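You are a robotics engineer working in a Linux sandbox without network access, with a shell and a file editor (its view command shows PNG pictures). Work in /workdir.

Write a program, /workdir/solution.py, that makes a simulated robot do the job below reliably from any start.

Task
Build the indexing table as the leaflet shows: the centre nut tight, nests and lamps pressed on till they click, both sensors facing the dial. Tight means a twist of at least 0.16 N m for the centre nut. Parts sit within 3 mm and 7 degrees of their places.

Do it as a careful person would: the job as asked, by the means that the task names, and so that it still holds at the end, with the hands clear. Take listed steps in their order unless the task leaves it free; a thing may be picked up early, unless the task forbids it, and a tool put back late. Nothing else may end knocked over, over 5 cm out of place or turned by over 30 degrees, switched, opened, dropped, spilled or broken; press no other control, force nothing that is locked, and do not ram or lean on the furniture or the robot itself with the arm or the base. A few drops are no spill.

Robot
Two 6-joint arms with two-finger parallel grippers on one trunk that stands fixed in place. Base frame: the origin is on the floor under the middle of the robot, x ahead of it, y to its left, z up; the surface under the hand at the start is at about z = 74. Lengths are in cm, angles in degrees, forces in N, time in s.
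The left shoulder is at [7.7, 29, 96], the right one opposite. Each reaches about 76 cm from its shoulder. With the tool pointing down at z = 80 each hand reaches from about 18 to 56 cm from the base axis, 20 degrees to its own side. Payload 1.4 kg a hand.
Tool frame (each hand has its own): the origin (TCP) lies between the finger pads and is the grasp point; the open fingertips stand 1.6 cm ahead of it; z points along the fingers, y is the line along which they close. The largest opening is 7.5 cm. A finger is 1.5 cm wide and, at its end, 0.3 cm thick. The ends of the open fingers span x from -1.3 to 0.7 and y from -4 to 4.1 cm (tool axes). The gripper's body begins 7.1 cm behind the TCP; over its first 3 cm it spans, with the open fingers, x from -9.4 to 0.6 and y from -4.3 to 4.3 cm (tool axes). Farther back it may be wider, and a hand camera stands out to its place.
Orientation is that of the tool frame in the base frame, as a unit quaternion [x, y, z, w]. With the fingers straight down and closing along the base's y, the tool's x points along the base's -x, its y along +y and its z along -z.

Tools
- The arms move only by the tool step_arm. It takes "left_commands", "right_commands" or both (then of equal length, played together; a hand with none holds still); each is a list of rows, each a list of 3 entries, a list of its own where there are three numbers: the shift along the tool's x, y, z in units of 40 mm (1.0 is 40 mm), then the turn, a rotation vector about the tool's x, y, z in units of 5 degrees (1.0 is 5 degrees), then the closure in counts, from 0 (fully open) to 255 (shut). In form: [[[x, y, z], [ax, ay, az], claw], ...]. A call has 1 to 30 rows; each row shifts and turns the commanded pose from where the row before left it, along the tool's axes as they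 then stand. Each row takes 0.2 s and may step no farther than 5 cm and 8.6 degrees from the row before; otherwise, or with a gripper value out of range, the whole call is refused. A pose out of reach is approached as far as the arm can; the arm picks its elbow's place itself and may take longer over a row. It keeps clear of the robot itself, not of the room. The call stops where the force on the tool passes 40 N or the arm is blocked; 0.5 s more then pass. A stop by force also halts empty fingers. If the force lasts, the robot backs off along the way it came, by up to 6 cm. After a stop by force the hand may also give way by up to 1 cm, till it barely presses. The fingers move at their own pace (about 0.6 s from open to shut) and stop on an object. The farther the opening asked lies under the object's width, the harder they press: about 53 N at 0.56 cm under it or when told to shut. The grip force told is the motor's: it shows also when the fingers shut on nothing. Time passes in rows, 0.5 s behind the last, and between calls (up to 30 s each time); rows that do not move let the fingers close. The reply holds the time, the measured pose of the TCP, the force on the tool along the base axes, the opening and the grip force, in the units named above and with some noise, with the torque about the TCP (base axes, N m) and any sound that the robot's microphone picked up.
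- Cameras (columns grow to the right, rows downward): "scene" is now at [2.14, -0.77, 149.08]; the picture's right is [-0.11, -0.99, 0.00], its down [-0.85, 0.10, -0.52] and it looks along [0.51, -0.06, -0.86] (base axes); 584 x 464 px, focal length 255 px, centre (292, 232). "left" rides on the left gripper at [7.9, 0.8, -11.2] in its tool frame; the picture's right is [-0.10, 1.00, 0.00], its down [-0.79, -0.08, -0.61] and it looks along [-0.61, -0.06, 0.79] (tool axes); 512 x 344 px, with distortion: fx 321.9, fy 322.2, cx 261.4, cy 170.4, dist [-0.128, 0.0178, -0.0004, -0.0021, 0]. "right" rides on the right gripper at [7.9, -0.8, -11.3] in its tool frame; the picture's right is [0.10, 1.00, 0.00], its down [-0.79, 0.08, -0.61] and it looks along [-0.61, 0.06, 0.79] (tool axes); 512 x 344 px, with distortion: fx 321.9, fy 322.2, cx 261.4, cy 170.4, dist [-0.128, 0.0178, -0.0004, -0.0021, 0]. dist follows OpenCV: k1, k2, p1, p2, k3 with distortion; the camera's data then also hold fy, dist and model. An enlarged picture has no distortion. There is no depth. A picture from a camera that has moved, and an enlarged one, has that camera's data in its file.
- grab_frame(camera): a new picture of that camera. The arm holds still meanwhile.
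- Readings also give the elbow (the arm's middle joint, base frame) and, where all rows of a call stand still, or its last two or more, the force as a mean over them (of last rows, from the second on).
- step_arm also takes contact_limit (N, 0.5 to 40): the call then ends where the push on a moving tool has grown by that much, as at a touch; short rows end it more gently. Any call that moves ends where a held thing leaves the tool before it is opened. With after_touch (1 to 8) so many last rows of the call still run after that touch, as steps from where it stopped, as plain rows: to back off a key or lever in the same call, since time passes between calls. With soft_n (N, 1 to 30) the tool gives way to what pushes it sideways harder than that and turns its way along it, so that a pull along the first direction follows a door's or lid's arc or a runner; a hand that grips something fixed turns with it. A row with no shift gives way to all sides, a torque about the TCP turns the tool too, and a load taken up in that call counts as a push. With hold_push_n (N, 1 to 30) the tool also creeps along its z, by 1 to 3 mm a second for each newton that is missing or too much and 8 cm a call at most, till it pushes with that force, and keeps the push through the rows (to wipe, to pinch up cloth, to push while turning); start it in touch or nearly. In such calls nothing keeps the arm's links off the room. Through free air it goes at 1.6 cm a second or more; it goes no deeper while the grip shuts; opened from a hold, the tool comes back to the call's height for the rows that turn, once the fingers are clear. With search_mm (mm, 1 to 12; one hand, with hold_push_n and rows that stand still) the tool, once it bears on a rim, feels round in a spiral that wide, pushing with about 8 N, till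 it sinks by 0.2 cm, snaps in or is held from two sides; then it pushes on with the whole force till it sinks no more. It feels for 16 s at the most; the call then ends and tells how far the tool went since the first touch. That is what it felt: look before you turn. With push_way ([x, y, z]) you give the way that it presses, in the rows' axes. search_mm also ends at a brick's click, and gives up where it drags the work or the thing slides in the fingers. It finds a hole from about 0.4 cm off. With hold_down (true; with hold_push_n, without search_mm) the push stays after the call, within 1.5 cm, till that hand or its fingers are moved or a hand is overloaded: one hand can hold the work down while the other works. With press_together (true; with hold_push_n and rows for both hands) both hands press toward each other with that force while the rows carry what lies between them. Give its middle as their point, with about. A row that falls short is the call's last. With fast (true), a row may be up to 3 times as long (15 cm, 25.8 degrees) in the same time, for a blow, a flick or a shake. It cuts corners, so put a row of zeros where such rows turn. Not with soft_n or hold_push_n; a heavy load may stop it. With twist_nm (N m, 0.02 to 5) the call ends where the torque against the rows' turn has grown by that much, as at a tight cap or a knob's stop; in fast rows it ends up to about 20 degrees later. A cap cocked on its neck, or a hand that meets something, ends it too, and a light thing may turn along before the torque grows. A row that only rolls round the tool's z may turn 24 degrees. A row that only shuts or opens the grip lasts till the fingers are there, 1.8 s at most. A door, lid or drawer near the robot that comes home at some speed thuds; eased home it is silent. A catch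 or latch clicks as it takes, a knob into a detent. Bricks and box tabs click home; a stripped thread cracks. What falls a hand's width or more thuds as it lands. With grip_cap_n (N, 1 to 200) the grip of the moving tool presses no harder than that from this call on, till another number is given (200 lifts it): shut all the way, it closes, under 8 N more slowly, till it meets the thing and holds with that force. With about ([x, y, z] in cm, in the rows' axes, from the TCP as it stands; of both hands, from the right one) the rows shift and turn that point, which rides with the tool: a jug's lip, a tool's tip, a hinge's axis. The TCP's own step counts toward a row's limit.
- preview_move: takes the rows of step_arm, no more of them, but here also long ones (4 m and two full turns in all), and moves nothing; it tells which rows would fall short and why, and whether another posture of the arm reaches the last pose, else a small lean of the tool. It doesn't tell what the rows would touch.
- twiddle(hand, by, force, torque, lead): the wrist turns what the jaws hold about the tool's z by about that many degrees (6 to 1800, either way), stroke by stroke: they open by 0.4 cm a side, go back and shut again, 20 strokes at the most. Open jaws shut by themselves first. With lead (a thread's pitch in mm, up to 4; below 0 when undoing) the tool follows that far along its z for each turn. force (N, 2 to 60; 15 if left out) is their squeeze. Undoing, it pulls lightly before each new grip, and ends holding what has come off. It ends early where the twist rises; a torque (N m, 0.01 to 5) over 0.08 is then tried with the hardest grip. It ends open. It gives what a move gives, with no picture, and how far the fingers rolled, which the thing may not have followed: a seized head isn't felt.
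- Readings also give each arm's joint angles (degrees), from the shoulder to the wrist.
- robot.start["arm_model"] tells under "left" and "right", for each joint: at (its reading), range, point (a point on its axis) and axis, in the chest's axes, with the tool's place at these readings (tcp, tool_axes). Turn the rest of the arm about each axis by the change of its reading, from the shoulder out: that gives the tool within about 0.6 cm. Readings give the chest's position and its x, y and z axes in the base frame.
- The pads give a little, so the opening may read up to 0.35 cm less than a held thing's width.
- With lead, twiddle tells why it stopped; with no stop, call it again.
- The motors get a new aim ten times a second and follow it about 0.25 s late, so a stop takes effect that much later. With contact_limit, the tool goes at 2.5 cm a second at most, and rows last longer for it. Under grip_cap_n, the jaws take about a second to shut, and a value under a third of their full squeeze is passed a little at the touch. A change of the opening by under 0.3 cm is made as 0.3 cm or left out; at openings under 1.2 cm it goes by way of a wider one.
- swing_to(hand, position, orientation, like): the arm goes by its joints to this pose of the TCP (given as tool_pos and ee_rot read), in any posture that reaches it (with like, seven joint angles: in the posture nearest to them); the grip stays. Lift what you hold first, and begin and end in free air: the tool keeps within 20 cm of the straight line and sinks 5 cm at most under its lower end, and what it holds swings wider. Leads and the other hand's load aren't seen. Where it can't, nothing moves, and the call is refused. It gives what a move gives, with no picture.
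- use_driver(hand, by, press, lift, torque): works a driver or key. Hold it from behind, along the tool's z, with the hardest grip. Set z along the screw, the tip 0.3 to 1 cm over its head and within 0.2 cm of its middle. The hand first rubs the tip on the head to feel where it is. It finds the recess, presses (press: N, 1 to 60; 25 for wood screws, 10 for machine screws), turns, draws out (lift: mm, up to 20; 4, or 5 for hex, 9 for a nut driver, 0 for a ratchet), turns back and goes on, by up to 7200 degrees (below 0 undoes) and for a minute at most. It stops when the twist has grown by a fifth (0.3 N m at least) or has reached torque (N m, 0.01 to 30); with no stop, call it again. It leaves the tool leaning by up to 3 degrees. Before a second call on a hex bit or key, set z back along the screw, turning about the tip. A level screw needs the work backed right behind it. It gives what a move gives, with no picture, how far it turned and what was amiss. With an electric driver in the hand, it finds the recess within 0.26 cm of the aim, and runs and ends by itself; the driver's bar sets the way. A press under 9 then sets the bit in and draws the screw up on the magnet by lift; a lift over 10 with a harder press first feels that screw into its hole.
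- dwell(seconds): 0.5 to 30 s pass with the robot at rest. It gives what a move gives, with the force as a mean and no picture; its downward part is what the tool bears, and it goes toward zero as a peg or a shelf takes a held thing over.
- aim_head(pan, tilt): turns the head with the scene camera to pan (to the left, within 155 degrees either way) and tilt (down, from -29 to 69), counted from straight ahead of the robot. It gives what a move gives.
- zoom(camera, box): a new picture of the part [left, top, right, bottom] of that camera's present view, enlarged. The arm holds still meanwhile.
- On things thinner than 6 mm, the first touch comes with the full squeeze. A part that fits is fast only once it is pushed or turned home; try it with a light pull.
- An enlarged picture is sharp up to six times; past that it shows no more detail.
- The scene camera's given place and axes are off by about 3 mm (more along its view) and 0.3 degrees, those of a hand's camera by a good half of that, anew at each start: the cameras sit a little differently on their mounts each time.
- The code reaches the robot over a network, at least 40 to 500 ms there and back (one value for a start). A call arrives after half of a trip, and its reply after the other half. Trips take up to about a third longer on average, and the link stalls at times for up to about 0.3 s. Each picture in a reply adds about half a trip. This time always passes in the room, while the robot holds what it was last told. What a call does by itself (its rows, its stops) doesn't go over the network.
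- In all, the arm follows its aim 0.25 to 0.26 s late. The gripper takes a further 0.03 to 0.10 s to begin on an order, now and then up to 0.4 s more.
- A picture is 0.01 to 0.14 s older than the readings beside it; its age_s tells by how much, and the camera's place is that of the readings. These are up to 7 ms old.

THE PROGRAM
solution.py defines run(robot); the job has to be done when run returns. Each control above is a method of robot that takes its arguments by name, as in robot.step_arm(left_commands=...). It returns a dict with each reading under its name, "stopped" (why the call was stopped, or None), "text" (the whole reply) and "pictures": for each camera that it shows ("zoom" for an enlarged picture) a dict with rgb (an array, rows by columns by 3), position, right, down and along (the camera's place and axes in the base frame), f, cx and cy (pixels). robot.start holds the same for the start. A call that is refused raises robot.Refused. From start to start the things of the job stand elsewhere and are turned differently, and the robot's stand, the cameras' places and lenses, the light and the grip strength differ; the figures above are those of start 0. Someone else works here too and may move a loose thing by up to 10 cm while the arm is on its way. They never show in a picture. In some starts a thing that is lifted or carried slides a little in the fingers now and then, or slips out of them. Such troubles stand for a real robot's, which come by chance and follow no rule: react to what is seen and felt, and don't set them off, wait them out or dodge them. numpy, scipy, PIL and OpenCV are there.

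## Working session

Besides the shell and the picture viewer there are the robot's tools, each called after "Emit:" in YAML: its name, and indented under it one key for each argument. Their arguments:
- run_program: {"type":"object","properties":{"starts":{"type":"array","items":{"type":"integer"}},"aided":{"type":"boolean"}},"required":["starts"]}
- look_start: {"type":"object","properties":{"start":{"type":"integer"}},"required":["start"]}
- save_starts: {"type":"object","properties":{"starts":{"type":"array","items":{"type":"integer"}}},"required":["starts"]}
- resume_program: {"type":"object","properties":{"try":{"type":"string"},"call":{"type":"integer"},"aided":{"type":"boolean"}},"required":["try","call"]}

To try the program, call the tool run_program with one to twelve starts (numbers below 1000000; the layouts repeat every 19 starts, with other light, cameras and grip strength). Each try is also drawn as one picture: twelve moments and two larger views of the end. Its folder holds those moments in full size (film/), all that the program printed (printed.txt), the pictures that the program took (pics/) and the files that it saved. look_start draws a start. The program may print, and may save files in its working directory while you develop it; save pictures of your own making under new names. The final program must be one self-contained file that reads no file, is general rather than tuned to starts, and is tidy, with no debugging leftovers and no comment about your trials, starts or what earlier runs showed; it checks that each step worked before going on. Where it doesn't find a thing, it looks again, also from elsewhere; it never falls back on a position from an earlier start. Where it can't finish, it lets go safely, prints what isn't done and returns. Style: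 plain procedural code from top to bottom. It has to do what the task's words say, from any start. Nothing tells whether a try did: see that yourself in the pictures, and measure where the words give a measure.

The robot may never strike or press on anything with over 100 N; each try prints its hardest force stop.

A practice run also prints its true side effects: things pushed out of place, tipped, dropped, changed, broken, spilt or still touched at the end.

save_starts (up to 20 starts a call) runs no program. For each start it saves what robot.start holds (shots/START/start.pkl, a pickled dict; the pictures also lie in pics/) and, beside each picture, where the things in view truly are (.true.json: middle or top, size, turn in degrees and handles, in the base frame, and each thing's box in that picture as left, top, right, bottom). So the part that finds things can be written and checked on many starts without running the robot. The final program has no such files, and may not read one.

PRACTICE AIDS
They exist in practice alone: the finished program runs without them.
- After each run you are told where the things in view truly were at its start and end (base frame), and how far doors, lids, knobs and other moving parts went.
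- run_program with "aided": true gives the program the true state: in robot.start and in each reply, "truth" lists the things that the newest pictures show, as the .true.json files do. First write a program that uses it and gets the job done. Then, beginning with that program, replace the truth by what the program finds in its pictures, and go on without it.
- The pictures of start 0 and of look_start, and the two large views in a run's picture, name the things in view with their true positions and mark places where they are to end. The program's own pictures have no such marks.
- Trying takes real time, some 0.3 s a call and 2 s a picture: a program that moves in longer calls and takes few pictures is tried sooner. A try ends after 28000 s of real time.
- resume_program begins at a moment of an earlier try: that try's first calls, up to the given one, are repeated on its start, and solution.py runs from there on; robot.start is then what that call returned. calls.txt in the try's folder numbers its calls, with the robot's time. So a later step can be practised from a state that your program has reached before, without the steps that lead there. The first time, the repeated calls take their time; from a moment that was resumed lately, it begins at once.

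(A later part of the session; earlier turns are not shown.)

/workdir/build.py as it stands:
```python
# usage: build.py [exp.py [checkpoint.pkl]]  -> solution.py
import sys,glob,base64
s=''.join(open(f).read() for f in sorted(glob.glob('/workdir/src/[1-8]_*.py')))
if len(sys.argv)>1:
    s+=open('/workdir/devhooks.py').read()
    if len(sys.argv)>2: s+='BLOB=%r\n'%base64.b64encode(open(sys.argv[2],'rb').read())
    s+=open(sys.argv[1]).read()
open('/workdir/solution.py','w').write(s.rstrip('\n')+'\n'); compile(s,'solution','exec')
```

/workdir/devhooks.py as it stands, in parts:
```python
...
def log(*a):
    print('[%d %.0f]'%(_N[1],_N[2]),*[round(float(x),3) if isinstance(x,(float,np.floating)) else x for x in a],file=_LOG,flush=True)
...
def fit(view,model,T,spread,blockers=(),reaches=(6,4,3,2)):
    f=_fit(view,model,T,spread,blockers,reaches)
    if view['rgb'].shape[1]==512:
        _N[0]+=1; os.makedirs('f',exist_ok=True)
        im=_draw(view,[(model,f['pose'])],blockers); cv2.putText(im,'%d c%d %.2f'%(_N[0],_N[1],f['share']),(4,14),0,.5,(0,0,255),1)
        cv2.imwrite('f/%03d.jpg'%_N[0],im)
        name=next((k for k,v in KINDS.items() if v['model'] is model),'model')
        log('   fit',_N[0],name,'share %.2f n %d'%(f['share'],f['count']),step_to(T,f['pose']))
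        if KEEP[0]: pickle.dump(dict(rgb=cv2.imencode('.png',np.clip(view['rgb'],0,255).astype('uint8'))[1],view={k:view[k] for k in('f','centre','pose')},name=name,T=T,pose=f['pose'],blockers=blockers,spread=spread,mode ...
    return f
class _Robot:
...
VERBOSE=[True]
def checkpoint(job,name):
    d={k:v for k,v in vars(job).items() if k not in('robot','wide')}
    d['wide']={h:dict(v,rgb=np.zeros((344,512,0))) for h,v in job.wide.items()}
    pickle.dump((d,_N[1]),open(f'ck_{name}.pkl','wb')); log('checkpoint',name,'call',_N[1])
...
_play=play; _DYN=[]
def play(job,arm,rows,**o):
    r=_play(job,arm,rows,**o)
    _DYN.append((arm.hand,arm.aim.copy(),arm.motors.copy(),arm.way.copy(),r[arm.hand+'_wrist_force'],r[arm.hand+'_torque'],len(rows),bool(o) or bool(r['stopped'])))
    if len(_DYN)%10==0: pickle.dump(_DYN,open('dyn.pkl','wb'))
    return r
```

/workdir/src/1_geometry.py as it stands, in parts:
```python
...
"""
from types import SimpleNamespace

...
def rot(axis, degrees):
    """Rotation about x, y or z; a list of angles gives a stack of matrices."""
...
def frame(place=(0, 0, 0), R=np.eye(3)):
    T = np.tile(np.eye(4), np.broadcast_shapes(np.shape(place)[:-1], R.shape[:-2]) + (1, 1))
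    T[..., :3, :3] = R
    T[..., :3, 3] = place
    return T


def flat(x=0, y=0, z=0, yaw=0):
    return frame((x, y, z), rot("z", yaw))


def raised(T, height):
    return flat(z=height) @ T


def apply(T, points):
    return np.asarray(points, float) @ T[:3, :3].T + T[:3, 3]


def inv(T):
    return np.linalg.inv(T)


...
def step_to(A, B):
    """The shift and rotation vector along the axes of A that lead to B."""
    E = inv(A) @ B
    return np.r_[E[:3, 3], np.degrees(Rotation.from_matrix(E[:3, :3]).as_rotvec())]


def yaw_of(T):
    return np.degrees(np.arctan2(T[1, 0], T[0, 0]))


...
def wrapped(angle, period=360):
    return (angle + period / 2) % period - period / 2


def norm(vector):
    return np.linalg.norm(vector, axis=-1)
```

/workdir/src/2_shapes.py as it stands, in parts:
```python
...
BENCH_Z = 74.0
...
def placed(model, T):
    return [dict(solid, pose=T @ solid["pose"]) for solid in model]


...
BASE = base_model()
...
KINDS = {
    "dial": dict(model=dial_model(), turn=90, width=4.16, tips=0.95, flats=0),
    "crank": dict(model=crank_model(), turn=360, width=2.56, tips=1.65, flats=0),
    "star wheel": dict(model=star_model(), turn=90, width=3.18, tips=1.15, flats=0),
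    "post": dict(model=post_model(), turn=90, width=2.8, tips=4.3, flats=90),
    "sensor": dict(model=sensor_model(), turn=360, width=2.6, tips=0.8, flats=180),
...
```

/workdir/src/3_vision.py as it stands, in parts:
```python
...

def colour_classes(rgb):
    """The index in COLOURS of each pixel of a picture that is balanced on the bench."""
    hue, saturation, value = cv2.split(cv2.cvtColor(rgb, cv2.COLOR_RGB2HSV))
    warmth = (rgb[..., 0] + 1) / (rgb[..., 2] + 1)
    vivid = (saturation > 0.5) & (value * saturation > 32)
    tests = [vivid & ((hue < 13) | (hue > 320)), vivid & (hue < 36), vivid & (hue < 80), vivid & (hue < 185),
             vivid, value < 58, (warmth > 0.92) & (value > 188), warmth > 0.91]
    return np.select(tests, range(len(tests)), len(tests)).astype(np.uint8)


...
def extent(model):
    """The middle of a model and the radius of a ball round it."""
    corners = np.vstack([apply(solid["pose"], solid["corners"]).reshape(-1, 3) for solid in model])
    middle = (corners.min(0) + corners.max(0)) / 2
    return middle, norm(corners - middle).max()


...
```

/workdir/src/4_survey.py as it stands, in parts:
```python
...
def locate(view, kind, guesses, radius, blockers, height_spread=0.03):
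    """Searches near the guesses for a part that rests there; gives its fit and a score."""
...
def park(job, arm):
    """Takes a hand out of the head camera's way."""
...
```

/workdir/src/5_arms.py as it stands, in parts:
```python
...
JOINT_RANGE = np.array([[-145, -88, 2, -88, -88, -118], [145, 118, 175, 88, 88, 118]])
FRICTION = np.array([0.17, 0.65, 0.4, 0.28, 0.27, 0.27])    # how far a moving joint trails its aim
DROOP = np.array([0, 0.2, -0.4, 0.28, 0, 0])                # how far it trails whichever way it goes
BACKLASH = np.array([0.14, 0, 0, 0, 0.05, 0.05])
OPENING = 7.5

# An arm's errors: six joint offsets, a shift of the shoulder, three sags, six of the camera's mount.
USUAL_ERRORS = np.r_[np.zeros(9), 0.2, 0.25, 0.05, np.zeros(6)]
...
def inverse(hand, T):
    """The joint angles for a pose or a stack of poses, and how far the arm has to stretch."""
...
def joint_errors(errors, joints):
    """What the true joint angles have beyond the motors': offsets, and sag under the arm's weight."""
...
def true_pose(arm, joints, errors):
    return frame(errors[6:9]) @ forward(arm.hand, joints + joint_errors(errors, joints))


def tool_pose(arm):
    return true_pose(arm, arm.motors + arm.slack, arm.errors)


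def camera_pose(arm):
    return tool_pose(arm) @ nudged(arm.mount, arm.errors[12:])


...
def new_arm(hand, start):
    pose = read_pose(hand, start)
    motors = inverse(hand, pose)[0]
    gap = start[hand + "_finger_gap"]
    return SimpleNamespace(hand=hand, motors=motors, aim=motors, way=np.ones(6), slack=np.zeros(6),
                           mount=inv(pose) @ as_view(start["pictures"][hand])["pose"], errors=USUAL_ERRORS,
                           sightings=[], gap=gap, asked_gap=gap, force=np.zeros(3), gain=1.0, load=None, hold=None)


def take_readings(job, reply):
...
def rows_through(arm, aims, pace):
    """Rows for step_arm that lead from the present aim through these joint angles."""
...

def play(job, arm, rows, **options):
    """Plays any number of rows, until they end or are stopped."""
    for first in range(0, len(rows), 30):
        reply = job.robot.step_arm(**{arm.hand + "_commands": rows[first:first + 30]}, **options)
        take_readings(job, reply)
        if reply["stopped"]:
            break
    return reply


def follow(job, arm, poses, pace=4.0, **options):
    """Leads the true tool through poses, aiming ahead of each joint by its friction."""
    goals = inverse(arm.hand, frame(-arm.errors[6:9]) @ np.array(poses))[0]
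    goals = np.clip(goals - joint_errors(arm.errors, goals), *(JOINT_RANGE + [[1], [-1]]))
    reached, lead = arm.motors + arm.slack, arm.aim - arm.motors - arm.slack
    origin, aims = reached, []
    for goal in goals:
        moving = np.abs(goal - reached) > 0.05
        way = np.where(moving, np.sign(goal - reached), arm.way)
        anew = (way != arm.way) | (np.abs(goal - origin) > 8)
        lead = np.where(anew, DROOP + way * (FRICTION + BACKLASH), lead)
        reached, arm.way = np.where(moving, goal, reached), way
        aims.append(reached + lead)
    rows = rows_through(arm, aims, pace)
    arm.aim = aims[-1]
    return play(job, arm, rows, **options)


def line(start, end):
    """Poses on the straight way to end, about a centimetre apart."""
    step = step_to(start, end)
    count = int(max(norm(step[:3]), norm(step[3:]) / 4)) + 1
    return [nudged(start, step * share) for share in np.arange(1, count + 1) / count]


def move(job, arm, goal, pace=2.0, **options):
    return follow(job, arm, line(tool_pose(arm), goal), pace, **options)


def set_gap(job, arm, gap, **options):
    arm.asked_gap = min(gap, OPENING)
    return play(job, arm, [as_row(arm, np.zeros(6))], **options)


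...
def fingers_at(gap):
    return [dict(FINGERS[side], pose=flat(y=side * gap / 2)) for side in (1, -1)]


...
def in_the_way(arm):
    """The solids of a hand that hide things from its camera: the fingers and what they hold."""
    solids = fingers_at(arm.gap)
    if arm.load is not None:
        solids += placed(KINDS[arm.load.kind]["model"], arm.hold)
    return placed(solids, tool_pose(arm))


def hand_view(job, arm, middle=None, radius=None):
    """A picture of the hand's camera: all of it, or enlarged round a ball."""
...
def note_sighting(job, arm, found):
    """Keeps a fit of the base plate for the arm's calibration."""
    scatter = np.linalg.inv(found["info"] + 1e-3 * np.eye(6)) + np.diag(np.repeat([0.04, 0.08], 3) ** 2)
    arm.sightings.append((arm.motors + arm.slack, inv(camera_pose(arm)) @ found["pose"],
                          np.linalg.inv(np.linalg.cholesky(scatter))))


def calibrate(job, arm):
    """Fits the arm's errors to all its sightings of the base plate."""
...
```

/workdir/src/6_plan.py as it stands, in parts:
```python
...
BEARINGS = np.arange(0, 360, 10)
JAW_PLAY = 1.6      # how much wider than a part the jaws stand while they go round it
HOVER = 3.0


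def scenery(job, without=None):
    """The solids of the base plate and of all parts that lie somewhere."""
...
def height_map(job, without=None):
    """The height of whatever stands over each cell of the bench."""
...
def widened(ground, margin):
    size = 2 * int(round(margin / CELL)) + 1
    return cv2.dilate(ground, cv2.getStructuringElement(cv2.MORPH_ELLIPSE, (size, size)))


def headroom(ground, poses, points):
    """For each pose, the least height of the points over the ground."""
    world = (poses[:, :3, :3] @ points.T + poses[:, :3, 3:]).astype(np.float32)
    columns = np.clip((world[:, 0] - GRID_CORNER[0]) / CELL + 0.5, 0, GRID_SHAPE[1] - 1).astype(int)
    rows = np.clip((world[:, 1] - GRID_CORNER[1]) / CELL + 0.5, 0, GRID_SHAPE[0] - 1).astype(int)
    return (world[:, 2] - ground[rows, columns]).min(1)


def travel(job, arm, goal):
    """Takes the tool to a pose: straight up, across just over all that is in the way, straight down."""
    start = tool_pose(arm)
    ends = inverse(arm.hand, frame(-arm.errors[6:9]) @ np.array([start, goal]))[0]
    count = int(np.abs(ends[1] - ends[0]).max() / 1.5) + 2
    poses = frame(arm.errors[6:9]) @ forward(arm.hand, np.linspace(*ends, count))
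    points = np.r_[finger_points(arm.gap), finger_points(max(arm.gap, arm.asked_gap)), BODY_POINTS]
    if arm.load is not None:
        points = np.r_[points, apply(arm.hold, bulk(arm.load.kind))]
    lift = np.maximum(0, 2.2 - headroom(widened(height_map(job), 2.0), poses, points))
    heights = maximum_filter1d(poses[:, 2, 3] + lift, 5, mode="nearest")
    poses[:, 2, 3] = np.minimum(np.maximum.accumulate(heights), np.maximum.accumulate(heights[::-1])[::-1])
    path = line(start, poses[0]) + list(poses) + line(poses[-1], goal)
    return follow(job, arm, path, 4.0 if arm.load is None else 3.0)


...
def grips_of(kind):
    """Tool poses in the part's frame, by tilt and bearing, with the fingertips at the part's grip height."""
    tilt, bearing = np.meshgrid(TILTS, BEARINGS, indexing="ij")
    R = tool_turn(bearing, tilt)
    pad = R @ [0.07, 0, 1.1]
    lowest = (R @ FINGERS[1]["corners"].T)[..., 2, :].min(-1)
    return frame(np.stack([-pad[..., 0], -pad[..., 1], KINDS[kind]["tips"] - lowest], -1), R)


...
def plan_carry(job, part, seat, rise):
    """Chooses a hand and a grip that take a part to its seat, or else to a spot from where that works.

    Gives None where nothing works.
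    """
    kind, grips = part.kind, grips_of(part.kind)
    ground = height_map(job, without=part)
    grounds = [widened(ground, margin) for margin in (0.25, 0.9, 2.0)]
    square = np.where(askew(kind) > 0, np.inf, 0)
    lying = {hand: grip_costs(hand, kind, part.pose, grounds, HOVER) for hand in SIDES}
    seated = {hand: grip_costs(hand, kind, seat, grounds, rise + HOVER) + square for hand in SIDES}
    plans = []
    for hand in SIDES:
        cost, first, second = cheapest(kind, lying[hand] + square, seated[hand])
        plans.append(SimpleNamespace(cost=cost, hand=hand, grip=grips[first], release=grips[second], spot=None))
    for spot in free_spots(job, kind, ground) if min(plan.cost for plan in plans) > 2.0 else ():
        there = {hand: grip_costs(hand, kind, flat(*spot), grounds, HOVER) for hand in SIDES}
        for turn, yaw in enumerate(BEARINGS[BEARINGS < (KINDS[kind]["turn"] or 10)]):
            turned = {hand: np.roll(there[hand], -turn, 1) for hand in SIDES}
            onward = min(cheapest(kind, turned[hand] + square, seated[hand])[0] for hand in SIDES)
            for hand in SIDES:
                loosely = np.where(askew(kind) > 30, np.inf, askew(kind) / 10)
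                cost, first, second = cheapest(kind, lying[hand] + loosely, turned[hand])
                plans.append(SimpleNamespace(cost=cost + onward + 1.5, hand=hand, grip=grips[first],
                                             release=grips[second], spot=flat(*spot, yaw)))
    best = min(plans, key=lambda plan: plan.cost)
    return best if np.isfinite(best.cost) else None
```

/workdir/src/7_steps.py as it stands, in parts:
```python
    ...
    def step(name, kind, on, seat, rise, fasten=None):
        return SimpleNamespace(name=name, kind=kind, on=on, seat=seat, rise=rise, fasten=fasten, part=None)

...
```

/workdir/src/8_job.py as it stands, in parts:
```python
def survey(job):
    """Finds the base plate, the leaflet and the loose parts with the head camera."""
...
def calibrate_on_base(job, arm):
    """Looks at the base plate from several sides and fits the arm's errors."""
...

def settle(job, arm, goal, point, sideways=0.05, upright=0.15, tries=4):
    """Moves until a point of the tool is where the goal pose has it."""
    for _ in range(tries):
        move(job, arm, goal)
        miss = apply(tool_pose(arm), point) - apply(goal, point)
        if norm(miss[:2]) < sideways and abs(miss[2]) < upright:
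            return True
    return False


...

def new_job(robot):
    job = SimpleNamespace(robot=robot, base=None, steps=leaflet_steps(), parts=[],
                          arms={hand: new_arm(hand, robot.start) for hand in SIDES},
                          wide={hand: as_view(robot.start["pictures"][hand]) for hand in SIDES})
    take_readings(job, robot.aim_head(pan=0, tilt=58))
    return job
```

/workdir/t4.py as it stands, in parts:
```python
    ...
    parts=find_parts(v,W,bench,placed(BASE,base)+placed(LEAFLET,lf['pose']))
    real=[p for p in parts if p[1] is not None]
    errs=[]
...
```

```bash
cd /workdir && python3 - <<'E'
import re
s=open('src/5_arms.py').read()
s=s.replace('''FRICTION = np.array([0.17, 0.65, 0.4, 0.28, 0.27, 0.27])    # how far a moving joint trails its aim
DROOP = np.array([0, 0.2, -0.4, 0.28, 0, 0])                # how far it trails whichever way it goes
''','''STIFFNESS = np.radians([80, 80, 80, 10, 10, 10])            # N m for each degree that a joint is off its aim
FRICTION = np.array([0.17, 0.62, 0.4, 0.35, 0.25, 0.25])    # how far a moving joint trails its aim
''')
s=s.replace('''motors=motors, aim=motors, way=np.ones(6), slack=np.zeros(6),
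''','''motors=motors, aim=motors, way=np.ones(6), slack=np.zeros(6), lead=np.zeros(6),
''')
a=s.index('def play(job'); b=s.index('def line(start')
s=s[:a]+'''def play(job, arm, rows, **options):
    """Plays any number of rows. Where they are stopped, the arm is told to stay where it has got to."""
    for first in range(0, len(rows), 30):
        reply = take_readings(job, job.robot.step_arm(**{arm.hand + "_commands": rows[first:first + 30]}, **options))
        if reply["stopped"]:
            arm.aim, arm.lead = arm.motors, np.zeros(6)
            with suppress(job.robot.Refused):
                take_readings(job, job.robot.swing_to(hand=arm.hand, position=reply[arm.hand + "_tool_pos"],
                                                      orientation=reply[arm.hand + "_ee_rot"]))
            break
    return reply


def levers(arm, point):
    """The torque at each joint for a unit of force (N) at a point and of twist (N m), by base axes."""
    poses = true_pose(arm, arm.motors + np.vstack([np.zeros(6), 0.01 * np.eye(6)]), arm.errors)
    moves = poses[1:] @ inv(poses[0])
    shifts = (moves[:, :3, :3] @ point + moves[:, :3, 3] - point) / 100
    return np.c_[shifts, Rotation.from_matrix(moves[:, :3, :3]).as_rotvec()] / np.radians(0.01)


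def pushing(arm, point, newtons):
    """By how much the aim has to lie beyond the joints to press straight down at a point."""
    return -newtons * levers(arm, point)[:, 2] / STIFFNESS


def follow(job, arm, poses, pace=4.0, beyond=None):
    """Leads the true tool through poses, aiming ahead of each joint by its friction.

    In free air the friction is taken from how far the joints trail. In touch with something
    the aim lies farther still, by beyond.
    """
    goals = inverse(arm.hand, frame(-arm.errors[6:9]) @ np.array(poses))[0]
    goals = np.clip(goals - joint_errors(arm.errors, goals), *(JOINT_RANGE + [[1], [-1]]))
    origin = reached = arm.motors + arm.slack
    aims = []
    for goal in goals:
        moving = np.abs(goal - reached) > 0.05
        way = np.where(moving, np.sign(goal - reached), arm.way)
        anew = (way != arm.way) | (np.abs(goal - origin) > 8)
        arm.lead = np.where(anew, way * (FRICTION + BACKLASH), arm.lead)
        reached, arm.way = np.where(moving, goal, reached), way
        aims.append(reached + arm.lead + (0 if beyond is None else beyond))
    rows = rows_through(arm, aims, pace)
    arm.aim = aims[-1]
    reply = play(job, arm, rows)
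    if beyond is None:
        arm.lead = np.clip(arm.aim - arm.motors - arm.slack, -4 * FRICTION, 4 * FRICTION)
    return reply


'''+s[b:]
s=s.replace('''def move(job, arm, goal, pace=2.0, **options):
    return follow(job, arm, line(tool_pose(arm), goal), pace, **options)
''','''def move(job, arm, goal, pace=2.0, beyond=None):
    return follow(job, arm, line(tool_pose(arm), goal), pace, beyond)


def settle(job, arm, goal, point, sideways=0.05, upright=0.15, tries=4):
    """Moves until a point of the tool is where the goal pose has it."""
    for _ in range(tries):
        move(job, arm, goal)
        miss = apply(tool_pose(arm), point) - apply(goal, point)
        if norm(miss[:2]) < sideways and abs(miss[2]) < upright:
            break
''')
open('src/5_arms.py','w').write(s)

s=open('src/1_geometry.py').read()
s=s.replace('from types import','from contextlib import suppress\nfrom types import')
open('src/1_geometry.py','w').write(s)

s=open('src/3_vision.py').read()
s=s.replace('''def colour_classes(rgb):''','''def fit_about(view, model, T, pivot, spread, blockers=(), reaches=(6, 4, 3, 2)):
    """A fit whose spread is told in the axes of another pose; also gives the step that this made."""
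    found = fit(view, placed(model, inv(pivot) @ T), pivot, spread, blockers, reaches)
    return dict(found, pose=found["pose"] @ inv(pivot) @ T, step=step_to(pivot, found["pose"]))


def colour_classes(rgb):''')
open('src/3_vision.py','w').write(s)

s=open('src/6_plan.py').read()
s=s.replace('''        plans.append(SimpleNamespace(cost=cost, hand=hand, grip=grips[first], release=grips[second], spot=None))''','''        plans.append(SimpleNamespace(cost=cost, hand=hand, part=part, grip=grips[first], spot=None,
                                     turn=flat(yaw=BEARINGS[second[1]] - BEARINGS[first[1]])))''')
s=s.replace('''                plans.append(SimpleNamespace(cost=cost + onward + 1.5, hand=hand, grip=grips[first],
                                             release=grips[second], spot=flat(*spot, yaw)))''','''                plans.append(SimpleNamespace(cost=cost + onward + 1.5, hand=hand, part=part, grip=grips[first],
                                             spot=flat(*spot, yaw), turn=flat(yaw=BEARINGS[second[1]] - BEARINGS[first[1]])))''')
s=s.replace('''    lift = np.maximum(0, 2.2 - headroom(widened(height_map(job), 2.0), poses, points))
''','''    ground = widened(height_map(job), 2.0)
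    if arm.load is None:
        ground = np.maximum(ground, BENCH_Z + TALLEST)
    lift = np.maximum(0, 1.8 - headroom(ground, poses, points))
''')
s=s.replace('HOVER = 3.0\n','HOVER = 3.0\nTALLEST = 7.2       # of the loose parts: an empty hand travels above them, wherever they stand\n')
open('src/6_plan.py','w').write(s)

s=open('src/8_job.py').read()
a=s.index('def settle(job'); b=s.index('def new_job')
s=s[:a]+'''# ---------------------------------------------------------------- taking parts

def held_pose(arm):
    return tool_pose(arm) @ arm.hold


def close_view(job, arm, kind, pose, spare):
    middle, size = extent(KINDS[kind]["model"])
    return hand_view(job, arm, apply(pose, middle), size + spare)


def look_at(job, arm, part, pose, radius):
    """Where the hand's camera sees a resting part, within radius of a pose; None if it isn't there."""
    yaws = (-8, 0, 8) if KINDS[part.kind]["turn"] and radius > 0.8 else (0,)
    found = locate(close_view(job, arm, part.kind, pose, radius), part.kind, [pose @ flat(yaw=yaw) for yaw in yaws],
                   radius, in_the_way(arm) + scenery(job, part), 0.15)
    return found["pose"] if found["score"] > 0.3 else None


def squeezed(kind, hold):
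    """The pose in the tool that the flat jaws give to a part: between them, and square to them."""
    bearing = yaw_of(inv(hold) @ flat(yaw=90)) - 90
    if KINDS[kind]["flats"]:
        bearing = bearing - wrapped(bearing, 90)
    lean = np.degrees(np.arctan2(hold[0, 2], hold[2, 2]))
    return frame(hold[:3, 3] * [1, 0, 1], rot("y", lean) @ rot("z", -bearing))


def pick_up(job, arm, part, grip):
    """Looks at a part from above, goes round it with the jaws, measures it there and grips it."""
    kind, pose = KINDS[part.kind], part.pose
    arm.asked_gap = kind["width"] + JAW_PLAY
    travel(job, arm, raised(pose @ grip, HOVER))
    pose = look_at(job, arm, part, pose, 1.2)
    if pose is None:
        return False
    move(job, arm, raised(pose @ grip, 0.8))
    for _ in range(3):
        settle(job, arm, pose @ grip, PAD, 0.12, 0.12)
        pose = look_at(job, arm, part, pose, 0.6)
        if pose is None:
            return False
        if norm(apply(tool_pose(arm), PAD) - apply(pose @ grip, PAD)) < 0.25:
            break
    set_gap(job, arm, 0)
    if abs(arm.gap - kind["width"]) > 0.6:
        set_gap(job, arm, kind["width"] + JAW_PLAY)
        return False
    arm.load, arm.hold, part.pose = part, squeezed(part.kind, inv(tool_pose(arm)) @ pose), None
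    return True


def check_hold(job, arm):
    """Sees whether the part is still in the fingers, and measures it anew where it has slid."""
    name, guess = arm.load.kind, held_pose(arm)
    kind = KINDS[name]
    if arm.gap < kind["width"] - 0.8:
        return False
    view = close_view(job, arm, name, guess, 0.8)
    blockers = placed(fingers_at(arm.gap), tool_pose(arm))
    middle = apply(guess, extent(kind["model"])[0])
    across = tool_pose(arm)[:3, 1]
    pivot = frame(middle, np.c_[np.cross(across, guess[:3, 2]), across, guess[:3, 2]])
    spin = 3 if kind["turn"] and not kind["flats"] else 0.1
    found = fit_about(view, kind["model"], guess, pivot, (0.05, 0.05, 0.05, 0.2, 0.5, spin), blockers)
    log('  hold step', found["step"], found["share"])
    loose = fit_about(view, kind["model"], guess, pivot, (0.5, 0.1, 0.5, 0.3, 5, spin), blockers, (14, 10, 6, 4, 3))
    log('  loose step', loose["step"], loose["share"])
    if loose["share"] > found["share"] + 0.12:
        found = loose
    arm.hold = inv(tool_pose(arm)) @ found["pose"]
    return True


def let_go(job, arm):
    """Opens the jaws round a part that stands, and lifts them clear of it."""
    part, pose = arm.load, held_pose(arm)
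    move(job, arm, tool_pose(arm), beyond=0)
    set_gap(job, arm, KINDS[part.kind]["width"] + JAW_PLAY)
    arm.load, part.pose = None, pose
    move(job, arm, raised(tool_pose(arm), HOVER), beyond=0)


# ---------------------------------------------------------------- putting parts on

def assembly(job):
    """The model of the base plate with all that is on it so far."""
    return BASE + [solid for step in job.steps.values() if step.part is not None
                   for solid in placed(KINDS[step.kind]["model"], inv(job.base) @ step.part.pose)]


def seat_of(job, step):
    return (job.steps[step.on].part.pose if step.on else job.base) @ step.seat


def see_base(job, arm):
    """What has to be done to a pose on the base plate to have it where this arm sees it now."""
    found = fit(hand_view(job, arm), assembly(job), job.base, (0.2, 0.2, 0.2, 0.3, 0.3, 0.3), in_the_way(arm))
    if found["share"] < 0.4:
        return np.eye(4)
    note_sighting(job, arm, found)
    seen = inv(camera_pose(arm)) @ found["pose"]
    calibrate(job, arm)
    return camera_pose(arm) @ seen @ inv(job.base)


def height_over(arm, seat):
    return held_pose(arm)[2, 3] - seat[2, 3]


def lower(job, arm, line_pose, height, newtons):
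    """Takes the held part down to a height over a pose, and presses that much harder."""
    goal = raised(line_pose, height)
    return move(job, arm, goal @ inv(arm.hold), 1.0, pushing(arm, goal[:3, 3], newtons))


def slide_on(job, arm, seat, rise):
    """Lowers the held part bit by bit while it goes; tells how high over its seat it stops."""
    height = height_over(arm, seat)
    while True:
        depth = 0.9 if height > rise - 1.5 else 1.8
        lower(job, arm, seat, max(height - depth, -0.1), 1.5)
        before, height = height, height_over(arm, seat)
        log('  slide', step_to(seat, held_pose(arm)))
        if before - height < 0.15:
            return height


def press_home(job, arm, seat):
    """Presses harder and harder until the part clicks."""
    for newtons in (10, 15, 20, 25, 30):
        reply = lower(job, arm, held_pose(arm), 0, newtons)
        log('  press', newtons, step_to(seat, held_pose(arm)))
        if "click" in reply["text"]:
            return True
    return False


def put_on(job, arm, step, turn):
    """Carries the held part to its seat and fits it there."""
    travel(job, arm, raised(seat_of(job, step) @ turn, step.rise + 1.5) @ inv(arm.hold))
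    for attempt in range(4):
        if not check_hold(job, arm):
            return False
        seat = see_base(job, arm) @ seat_of(job, step) @ turn
        settle(job, arm, raised(seat, step.rise + 0.45) @ inv(arm.hold), arm.hold[:3, 3], 0.05, 0.25)
        log('  hover', step_to(seat, held_pose(arm)))
        height = slide_on(job, arm, seat, step.rise)
        if step.fasten == "screw":
            return True
        if press_home(job, arm, seat) if step.fasten == "click" else height < 0.3:
            log('  HOME', step.name, attempt, step_to(seat, held_pose(arm)))
            step.part = arm.load
            let_go(job, arm)
            step.part.pose = seat_of(job, step) @ turn
            shift = see_base(job, arm)
            kind = KINDS[step.kind]
            view = close_view(job, arm, step.kind, shift @ step.part.pose, 0.5)
            found = fit(view, kind["model"], shift @ step.part.pose, (0.1, 0.1, 0.3, 1, 1, 3 if kind["turn"] else 0.01),
                        in_the_way(arm) + placed(scenery(job, step.part), shift))
            log('  SEATED', step.name, step_to(shift @ step.part.pose, found["pose"]), found["share"])
            step.part.pose = step.part.pose @ flat(yaw=step_to(shift @ step.part.pose, found["pose"])[5])
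            return True
        move(job, arm, raised(held_pose(arm), step.rise + 1.2 - height) @ inv(arm.hold), beyond=0)
    return False


def put_down(job, arm, spot):
    """Sets the held part on the bench."""
    travel(job, arm, raised(spot, 1.5) @ inv(arm.hold))
    if not check_hold(job, arm):
        return False
    slide_on(job, arm, spot, 0)
    part = arm.load
    let_go(job, arm)
    part.pose = flat(*part.pose[:2, 3], BENCH_Z, yaw_of(part.pose))
    return True


def do_step(job, step):
    for _ in range(6):
        loose = [part for part in job.parts if part.kind == step.kind
                 and all(part is not other.part for other in job.steps.values())]
        plans = [plan for plan in (plan_carry(job, part, seat_of(job, step), step.rise) for part in loose) if plan]
        if not plans:
            survey(job)
            continue
        plan = min(plans, key=lambda plan: plan.cost)
        arm = job.arms[plan.hand]
        log('STEP', step.name, plan.hand, 'tilt', -np.degrees(np.arcsin(plan.grip[2, 0])), 'cost', plan.cost, 'spot' if plan.spot is not None else '')
        for other in job.arms.values():
            if other is not arm:
                park(job, other)
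        if not pick_up(job, arm, plan.part, plan.grip):
            survey(job)
        elif plan.spot is not None:
            put_down(job, arm, plan.spot @ plan.turn)
        else:
            return put_on(job, arm, step, plan.turn)
    return False


'''+s[b:]
open('src/8_job.py','w').write(s)
s=open('src/5_arms.py').read()
s=s.replace('OPENING = 7.5\n','OPENING = 7.5\nPAD = np.array([0.07, 0, 1.1])     # the middle of the fingertips\' pads in the tool frame\n')
open('src/5_arms.py','w').write(s)
s=open('src/6_plan.py').read()
s=s.replace('pad = R @ [0.07, 0, 1.1]','pad = R @ PAD')
open('src/6_plan.py','w').write(s)
s=open('devhooks.py').read()
s=s.replace("name=next((k for k,v in KINDS.items() if v['model'] is model),'model')","name=next((k for k,v in KINDS.items() if v['model'][0]['corners'] is model[0]['corners']),'model')")
open('devhooks.py','w').write(s)
E
cat > x4.py <<'E'
def run(robot):
    robot=_Robot(robot); KEEP[0]=True; VERBOSE[0]=False
    job=new_job(robot); survey(job); log('base',job.base[:3,3],len(job.parts))
    for arm in job.arms.values():
        calibrate_on_base(job,arm); log(arm.hand,arm.errors); park(job,arm)
    for st in list(job.steps.values())[:6]:
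        checkpoint(job,st.name.replace(' ','_'))
        if not do_step(job,st): log('FAILED',st.name); break
    checkpoint(job,'end')
E
cat > t10.py <<'E'
from lib import *
for kind in('post','crank'):
  for b in(0,20,130):
    g=grips_of(kind)[14,b//10]; h=inv(g); print(kind,b,step_to(h,squeezed(kind,h)))
E
python3 t10.py; sed -i 's/real=\[p for p in parts if p\[1\] is not None\]/real=parts/' t4.py; python3 t4.py 0 1 2 3 4 5 6 7 8 9 10 11 12 13 14 15 16 17 18
```

```text
post 0 [0. 0. 0. 0. 0. 0.]
post 20 [ 0. -0.  0. -0.  0. 20.]
post 130 [-0. -0.  0. -0. -0. 40.]
crank 0 [-0.  0.  0. -0.  0. -0.]
crank 20 [ 0. -0.  0. -0.  0.  0.]
crank 130 [-0. -0.  0. -0.  0. -0.]
0 bench [13.5 -2. ] n 20 err [-0.36 -0.  ] 0.17 t 0.7 4.3
1 bench [12.68 -2.05] n 20 err [-0.33  0.13] 0.16 t 0.6 5.9
2 bench [13.5 -2. ] n 20 err [-0.2  -0.28] 0.18 t 0.5 4.6
3 bench [13.5 -2. ] n 20 err [-0.32  0.21] 0.23 t 0.6 5.3
4 bench [13.5 -2. ] n 20 err [ 0.25 -0.33] 0.24 t 0.6 4.3
5 bench [13.5 -2. ] n 20 err [ 0.32 -0.26] 0.26 t 0.6 5.0
6 bench [13.5 -2. ] n 20 err [-0.07  0.36] 0.16 t 0.5 5.1
7 bench [13.5 -2. ] n 20 err [-0.56  0.64] 0.26 t 0.5 3.9
8 bench [13.5 -2. ] n 20 err [-0.01  0.09] 0.14 t 0.5 4.3
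9 bench [13.5 -2. ] n 20 err [-0.19 -0.11] 0.27 t 0.4 4.9
10 bench [13.5 -2. ] n 20 err [0.23 0.07] 0.27 t 0.5 3.9
11 bench [13.5 -2. ] n 20 err [0.37 0.2 ] 0.16 t 0.5 4.6
12 bench [13.5 -2. ] n 20 err [-0.17  0.33] 0.11 t 0.6 5.0
13 bench [13.5 -2. ] n 20 err [ 0.06 -0.28] 0.09 t 0.5 4.6
14 bench [13.5 -2. ] n 20 err [-0.28  0.78] 0.41 t 0.6 4.5
15 bench [13.5 -2. ] n 20 err [-0.16 -0.5 ] 0.14 t 0.5 4.3
16 bench [13.5 -2. ] n 20 err [0.61 0.07] 0.11 t 0.5 3.8
17 bench [13.5 -2. ] n 20 err [0.16 0.13] 0.24 t 0.4 4.3
18 bench [13.5  -1.34] n 20 err [-0.21  0.32] 0.13 t 0.5 5.7
```

```bash
cd /workdir && python3 build.py x4.py
```

```text
(no output)
```

Emit:
run_program:
  starts: [0,7,12]

```text
start 0: the program ran to its end; ended at 274 s after 226 calls; force stops 0; side effects: none; picture: runs/014_start0/film.png
truly, at the start (base frame, cm): short bush middle [31.6, -18.4, 74.6], turned 41.0 degrees; tall bush middle [51.5, 18.7, 74.9], turned -76.0 degrees; drive crank middle [32.2, -30.2, 75.4], turned 146.0 degrees; star wheel middle [39.4, 37.1, 75.8], turned 179.0 degrees; dial plate middle [69.6, 38.9, 75.1], turned -157.0 degrees; red workpiece middle [48.1, -42.7, 75.2], turned -153.0 degrees; yellow workpiece middle [30.9, -9.7, 75.2], turned 45.0 degrees; green workpiece middle [34.9, -50.9, 75.2], turned 61.0 degrees; blue workpiece middle [67.4, -32.7, 75.2], turned -131.0 degrees; sensor post middle [37.6, 27.2, 77.6], turned 137.0 degrees; light sensor middle [48.7, 39.6, 75.4], turned -104.0 degrees; sensor post middle [61.8, 13.7, 77.6], turned -41.0 degrees; light sensor middle [31.7, 38.9, 75.4], turned 109.0 degrees; centre nut middle [31.3, 3.8, 74.8], turned 169.0 degrees; dial nest middle [45.3, -32.2, 74.9], turned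 119.0 degrees; dial nest middle [45.7, -21.7, 74.9], turned 49.0 degrees
truly, at the end (base frame, cm): short bush middle [46.0, -5.0, 77.2], turned -17.0 degrees; tall bush middle [46.0, 2.0, 77.5], turned -75.0 degrees; drive crank middle [46.0, -6.0, 79.2], turned -90.0 degrees; star wheel middle [46.0, 2.0, 80.2], turned 91.0 degrees; dial plate middle [69.6, 38.9, 75.1], turned -157.0 degrees; red workpiece middle [48.1, -42.7, 75.2], turned -153.0 degrees; yellow workpiece middle [30.9, -9.7, 75.2], turned 45.0 degrees; green workpiece middle [34.9, -50.9, 75.2], turned 61.0 degrees; blue workpiece middle [67.4, -32.7, 75.2], turned -131.0 degrees; sensor post middle [37.6, 27.2, 77.6], turned 137.0 degrees; light sensor middle [48.7, 39.6, 75.4], turned -104.0 degrees; sensor post middle [61.8, 13.7, 77.6], turned -41.0 degrees; light sensor middle [31.7, 38.9, 75.4], turned 109.0 degrees; centre nut middle [31.3, 3.8, 74.8], turned 169.0 degrees; dial nest middle [45.3, -32.2, 74.9], turned 119.0 degrees; dial nest middle [45.7, -21.7, 74.9], turned 49.0 degrees

start 7: the program ran to its end; ended at 332 s after 263 calls; force stops 0; side effects: index star is still touched; picture: runs/014_start7/film.png
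truly, at the start (base frame, cm): short bush middle [62.8, -21.2, 74.6], turned -5.0 degrees; tall bush middle [48.5, 46.2, 74.9], turned 120.0 degrees; drive crank middle [34.7, -27.3, 75.4], turned -38.0 degrees; star wheel middle [60.8, 18.5, 75.8], turned -140.0 degrees; dial plate middle [64.8, 36.7, 75.1], turned -30.0 degrees; red workpiece middle [55.5, -45.6, 75.2], turned -148.0 degrees; yellow workpiece middle [32.0, -41.0, 75.2], turned 109.0 degrees; green workpiece middle [38.3, -46.6, 75.2], turned 141.0 degrees; blue workpiece middle [60.2, -35.9, 75.2], turned -28.0 degrees; sensor post middle [36.9, 30.2, 77.6], turned 13.0 degrees; light sensor middle [34.3, 41.1, 75.4], turned 116.0 degrees; sensor post middle [45.6, 17.2, 77.6], turned 44.0 degrees; light sensor middle [48.3, 32.2, 75.4], turned 170.0 degrees; centre nut middle [39.2, 49.4, 74.8], turned 14.0 degrees; dial nest middle [54.7, -20.3, 74.9], turned 168.0 degrees; dial nest middle [47.6, -48.0, 74.9], turned -164.0 degrees
truly, at the end (base frame, cm): tall bush middle [46.0, 2.0, 77.5], turned 104.0 degrees; drive crank middle [46.0, -6.0, 79.2], turned -90.0 degrees; star wheel middle [45.5, 2.3, 86.3], turned -180.0 degrees; dial plate middle [64.8, 36.7, 75.1], turned -30.0 degrees; red workpiece middle [55.5, -45.6, 75.2], turned -148.0 degrees; yellow workpiece middle [32.0, -41.0, 75.2], turned 109.0 degrees; green workpiece middle [38.3, -46.6, 75.2], turned 141.0 degrees; blue workpiece middle [60.2, -35.9, 75.2], turned -28.0 degrees; sensor post middle [36.9, 30.2, 77.6], turned 13.0 degrees; light sensor middle [34.3, 41.1, 75.4], turned 116.0 degrees; sensor post middle [45.6, 17.2, 77.6], turned 44.0 degrees; light sensor middle [48.3, 32.2, 75.4], turned 170.0 degrees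; centre nut middle [39.2, 49.4, 74.8], turned 14.0 degrees; dial nest middle [54.7, -20.3, 74.9], turned 168.0 degrees; dial nest middle [47.6, -48.0, 74.9], turned -164.0 degrees; dial nest middle [46.6, -21.4, 74.9], turned -45.0 degrees

start 12: the program ran to its end; ended at 178 s after 133 calls; force stops 0; side effects: none; picture: runs/014_start12/film.png
truly, at the start (base frame, cm): short bush middle [52.4, -29.2, 74.6], turned -20.0 degrees; tall bush middle [48.5, 40.7, 74.9], turned 51.0 degrees; drive crank middle [51.5, -48.7, 75.4], turned 150.0 degrees; star wheel middle [69.4, 44.6, 75.8], turned -176.0 degrees; dial plate middle [54.0, 23.5, 75.1], turned -158.0 degrees; red workpiece middle [30.6, -26.8, 75.2], turned 171.0 degrees; yellow workpiece middle [31.0, -13.9, 75.2], turned -132.0 degrees; green workpiece middle [69.9, -25.3, 75.2], turned -64.0 degrees; blue workpiece middle [67.7, -37.0, 75.2], turned 21.0 degrees; sensor post middle [37.7, 24.8, 77.6], turned -41.0 degrees; light sensor middle [70.6, 30.4, 75.4], turned 138.0 degrees; sensor post middle [42.7, 38.9, 77.6], turned 84.0 degrees; light sensor middle [47.8, 48.8, 75.4], turned -20.0 degrees; centre nut middle [33.2, 12.5, 74.8], turned 32.0 degrees; dial nest middle [44.7, -23.8, 74.9], turned 64.0 degrees; dial nest middle [33.2, -45.6, 74.9], turned 116.0 degrees
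truly, at the end (base frame, cm): short bush middle [52.4, -29.2, 74.6], turned -20.0 degrees; tall bush middle [48.5, 40.7, 74.9], turned 51.0 degrees; drive crank middle [51.5, -48.7, 75.4], turned 150.0 degrees; star wheel middle [69.4, 44.6, 75.8], turned -176.0 degrees; dial plate middle [54.0, 23.5, 75.1], turned -158.0 degrees; red workpiece middle [30.6, -26.8, 75.2], turned 171.0 degrees; yellow workpiece middle [31.0, -13.9, 75.2], turned -132.0 degrees; green workpiece middle [69.9, -25.3, 75.2], turned -64.0 degrees; blue workpiece middle [67.7, -37.0, 75.2], turned 21.0 degrees; sensor post middle [37.7, 24.8, 77.6], turned -41.0 degrees; light sensor middle [70.6, 30.4, 75.4], turned 138.0 degrees; sensor post middle [42.7, 38.9, 77.6], turned 84.0 degrees; light sensor middle [47.8, 48.8, 75.4], turned -20.0 degrees; centre nut middle [33.2, 12.5, 74.8], turned 32.0 degrees; dial nest middle [44.7, -23.8, 74.9], turned 64.0 degrees; dial nest middle [33.2, -45.6, 74.9], turned 116.0 degrees
```

```bash
cd /workdir; cut -c1-150 runs/014_start0/log.txt | sed -n '14,200p' | grep -v "fit .* model"
```

```text
[36 55] checkpoint tall_bush call 36
[36 55] STEP tall bush left tilt 15.0 cost 1.422 
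[38 59]    fit 11 tall bush share 0.90 n 98 [ 0.11 -0.06 -0.13  0.   -0.01  0.  ]
[41 62]    fit 12 tall bush share 0.99 n 99 [ 0.09 -0.02 -0.08 -0.   -0.    0.  ]
[43 63]    fit 13 tall bush share 0.99 n 99 [-0.   -0.02 -0.01 -0.   -0.01 -0.  ]
[46 67]    fit 14 tall bush share 0.97 n 69 [-0.03  0.04 -0.02  0.    0.12  0.  ]
[46 67]   hold step [-0.03  0.04 -0.02  0.    0.12  0.  ] 0.971
[46 67]    fit 15 tall bush share 0.97 n 68 [-0.07  0.05  0.02  0.01  1.17 -0.  ]
[46 67]   loose step [-0.07  0.05  0.02  0.01  1.17 -0.  ] 0.971
[51 72]   hover [-0.08  0.08  7.97  0.06  0.25 -0.27]
[52 73]   slide [-0.15  0.12  6.62  0.56  0.31  0.09]
[53 75]   slide [ 0.01  0.    5.29  0.14  0.14 -0.03]
[54 76]   slide [-0.   -0.02  3.02  0.04  0.13 -0.02]
[55 77]   slide [ 0.   -0.03  0.74 -0.04  0.04  0.03]
[56 79]   slide [ 0.01 -0.04 -0.06 -0.09 -0.01  0.03]
[57 80]   slide [ 0.02 -0.04 -0.05 -0.11 -0.01  0.04]
[57 80]   HOME tall bush 0 [ 0.02 -0.04 -0.05 -0.11 -0.01  0.04]
[62 83]    fit 18 tall bush share 1.00 n 55 [ 0.03  0.03 -0.03 -0.04  0.44  0.  ]
[62 83]   SEATED tall bush [ 0.03  0.03 -0.03 -0.04  0.44  0.  ] 1.0
[62 83] checkpoint short_bush call 62
[62 83] STEP short bush right tilt -0.0 cost 0.6 
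[65 93]    fit 19 short bush share 1.00 n 89 [ 0.02 -0.05  0.    0.   -0.01  0.  ]
[68 95]    fit 20 short bush share 1.00 n 90 [-0.01 -0.06 -0.04  0.   -0.01  0.  ]
[71 100]    fit 21 short bush share 1.00 n 64 [ 0.02 -0.01  0.01  0.   -0.16 -0.  ]
[71 100]   hold step [ 0.02 -0.01  0.01  0.   -0.16 -0.  ] 1.0
[71 100]    fit 22 short bush share 1.00 n 64 [ 0.07 -0.   -0.05  0.01 -1.45  0.  ]
[71 100]   loose step [ 0.07 -0.   -0.05  0.01 -1.45  0.  ] 1.0
[76 104]   hover [-0.04  0.04  3.98 -0.19  0.09 -0.01]
[77 106]   slide [ 0.03 -0.05  3.01  0.09 -0.05 -0.04]
[78 107]   slide [ 0.07 -0.05  1.68 -0.05 -0.04 -0.07]
[79 108]   slide [-0.01 -0.03 -0.11 -0.29 -0.03  0.06]
[80 109]   slide [-0.01 -0.02 -0.08  0.06 -0.05  0.16]
[80 109]   HOME short bush 0 [-0.01 -0.02 -0.08  0.06 -0.05  0.16]
[85 112]    fit 25 short bush share 0.98 n 42 [-0.   -0.01  0.03  0.02 -0.17  0.  ]
[85 112]   SEATED short bush [-0.   -0.01  0.03  0.02 -0.17  0.  ] 0.976
[85 112] checkpoint crank call 85
[85 112] STEP crank right tilt -0.0 cost 0.617 
[87 116]    fit 26 crank share 0.92 n 275 [-0.06 -0.   -0.07  0.02  0.02  0.22]
[93 122]    fit 27 crank share 0.88 n 260 [-0.04 -0.02 -0.01  0.02  0.03 -0.02]
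[98 126]    fit 28 crank share 0.91 n 262 [-0.02 -0.03  0.01  0.01  0.04  0.11]
[101 132]    fit 29 crank share 0.84 n 231 [ 0.01  0.03 -0.01 -0.02 -0.1  -0.17]
[101 132]   hold step [ 0.01  0.03 -0.01 -0.02 -0.1  -0.17] 0.844
[101 132]    fit 30 crank share 0.84 n 231 [ 0.01  0.03 -0.02 -0.04 -0.17 -0.2 ]
[101 132]   loose step [ 0.01  0.03 -0.02 -0.04 -0.17 -0.2 ] 0.844
[106 136]   hover [ 0.22 -0.12  2.43 -0.55 -0.44 -0.21]
[107 138]   slide [-0.03 -0.02  1.23 -0.06 -0.07 -0.04]
[108 139]   slide [ 0.02 -0.02  0.01  0.09  0.1   0.22]
[109 140]   slide [ 0.01 -0.01  0.01  0.09  0.1   0.16]
[109 140]   HOME crank 0 [ 0.01 -0.01  0.01  0.09  0.1   0.16]
[114 143]    fit 33 crank share 0.89 n 270 [ 0.02 -0.01  0.05  0.04 -0.01  0.13]
[114 143]   SEATED crank [ 0.02 -0.01  0.05  0.04 -0.01  0.13] 0.889
[114 143] checkpoint star_wheel call 114
[114 143] STEP star wheel left tilt 15.0 cost 0.822 
[117 153]    fit 34 star wheel share 0.86 n 406 [ 0.11  0.09 -0.09  0.03  0.03 -0.32]
[120 155]    fit 35 star wheel share 0.86 n 361 [ 0.02 -0.03  0.    0.04  0.02 -0.09]
[123 161]    fit 36 star wheel share 0.78 n 314 [-0.01  0.03  0.    0.05  0.27  0.69]
[123 161]   hold step [-0.01  0.03  0.    0.05  0.27  0.69] 0.78
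[123 161]    fit 37 star wheel share 0.80 n 314 [-0.01  0.03  0.01  0.07  0.6   0.73]
[123 161]   loose step [-0.01  0.03  0.01  0.07  0.6   0.73] 0.799
[128 166]   hover [ 0.01  0.02  6.32 -0.08 -0.05 -0.  ]
[129 168]   slide [-0.1  -0.16  5.01 -0.42  0.3   0.06]
[130 169]   slide [-0.06 -0.17  4.84 -0.23  0.18  0.01]
[131 170]   slide [-0.08 -0.16  4.83  0.01  0.13 -0.04]
[133 171]    fit 39 star wheel share 0.80 n 309 [0.04 0.01 0.03 0.02 0.13 0.26]
[133 171]   hold step [0.04 0.01 0.03 0.02 0.13 0.26] 0.803
[133 171]    fit 40 star wheel share 0.80 n 309 [0.05 0.01 0.02 0.05 0.33 0.28]
[133 171]   loose step [0.05 0.01 0.02 0.05 0.33 0.28] 0.803
[138 176]   hover [ 0.05  0.09  6.41  0.08 -0.01 -0.15]
[139 177]   slide [-0.07 -0.09  5.58  0.09 -0.01 -0.16]
[140 179]   slide [-0.05 -0.03  3.91 -0.18  0.43 -0.15]
[141 180]   slide [-0.07 -0.03  1.45 -0.11  0.33 -0.12]
[142 181]   slide [-0.06 -0.   -0.12 -0.17  0.22 -0.07]
[143 183]   slide [-0.06  0.02 -0.07 -0.04 -0.01  0.03]
[143 183]   HOME star wheel 1 [-0.06  0.02 -0.07 -0.04 -0.01  0.03]
[148 186]    fit 43 star wheel share 0.86 n 361 [-0.02  0.02 -0.02 -0.32 -0.06  0.56]
[148 186]   SEATED star wheel [-0.02  0.02 -0.02 -0.32 -0.06  0.56] 0.859
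[148 186] checkpoint dial call 148
[148 186] STEP dial left tilt 40.0 cost 1.678 
[150 190]    fit 44 dial share 0.31 n 360 [-0.05  0.02 -0.17  0.    0.01 -0.54]
[160 195] STEP dial left tilt 40.0 cost 1.676 
[162 204]    fit 45 dial share 0.40 n 355 [ 0.01 -0.   -0.15  0.    0.01 -0.18]
[172 209] STEP dial left tilt 40.0 cost 1.676 
[174 218]    fit 46 dial share 0.53 n 358 [ 0.09 -0.05 -0.25 -0.01  0.05 -0.42]
[180 224]    fit 47 dial share 0.55 n 456 [ 0.03 -0.08  0.01 -0.   -0.   -0.6 ]
[190 229] STEP dial left tilt 40.0 cost 1.675 
[192 239]    fit 48 dial share 0.40 n 354 [ 0.07 -0.01 -0.19  0.    0.01 -0.35]
[202 244] STEP dial left tilt 40.0 cost 1.676 
[204 253]    fit 49 dial share 0.35 n 366 [ 0.02 -0.01 -0.19 -0.01  0.   -0.27]
[214 258] STEP dial left tilt 40.0 cost 1.675 
[216 267]    fit 50 dial share 0.44 n 370 [-0.05 -0.02 -0.11 -0.01 -0.01  0.49]
[226 272] FAILED dial
[226 272] checkpoint end call 226
```

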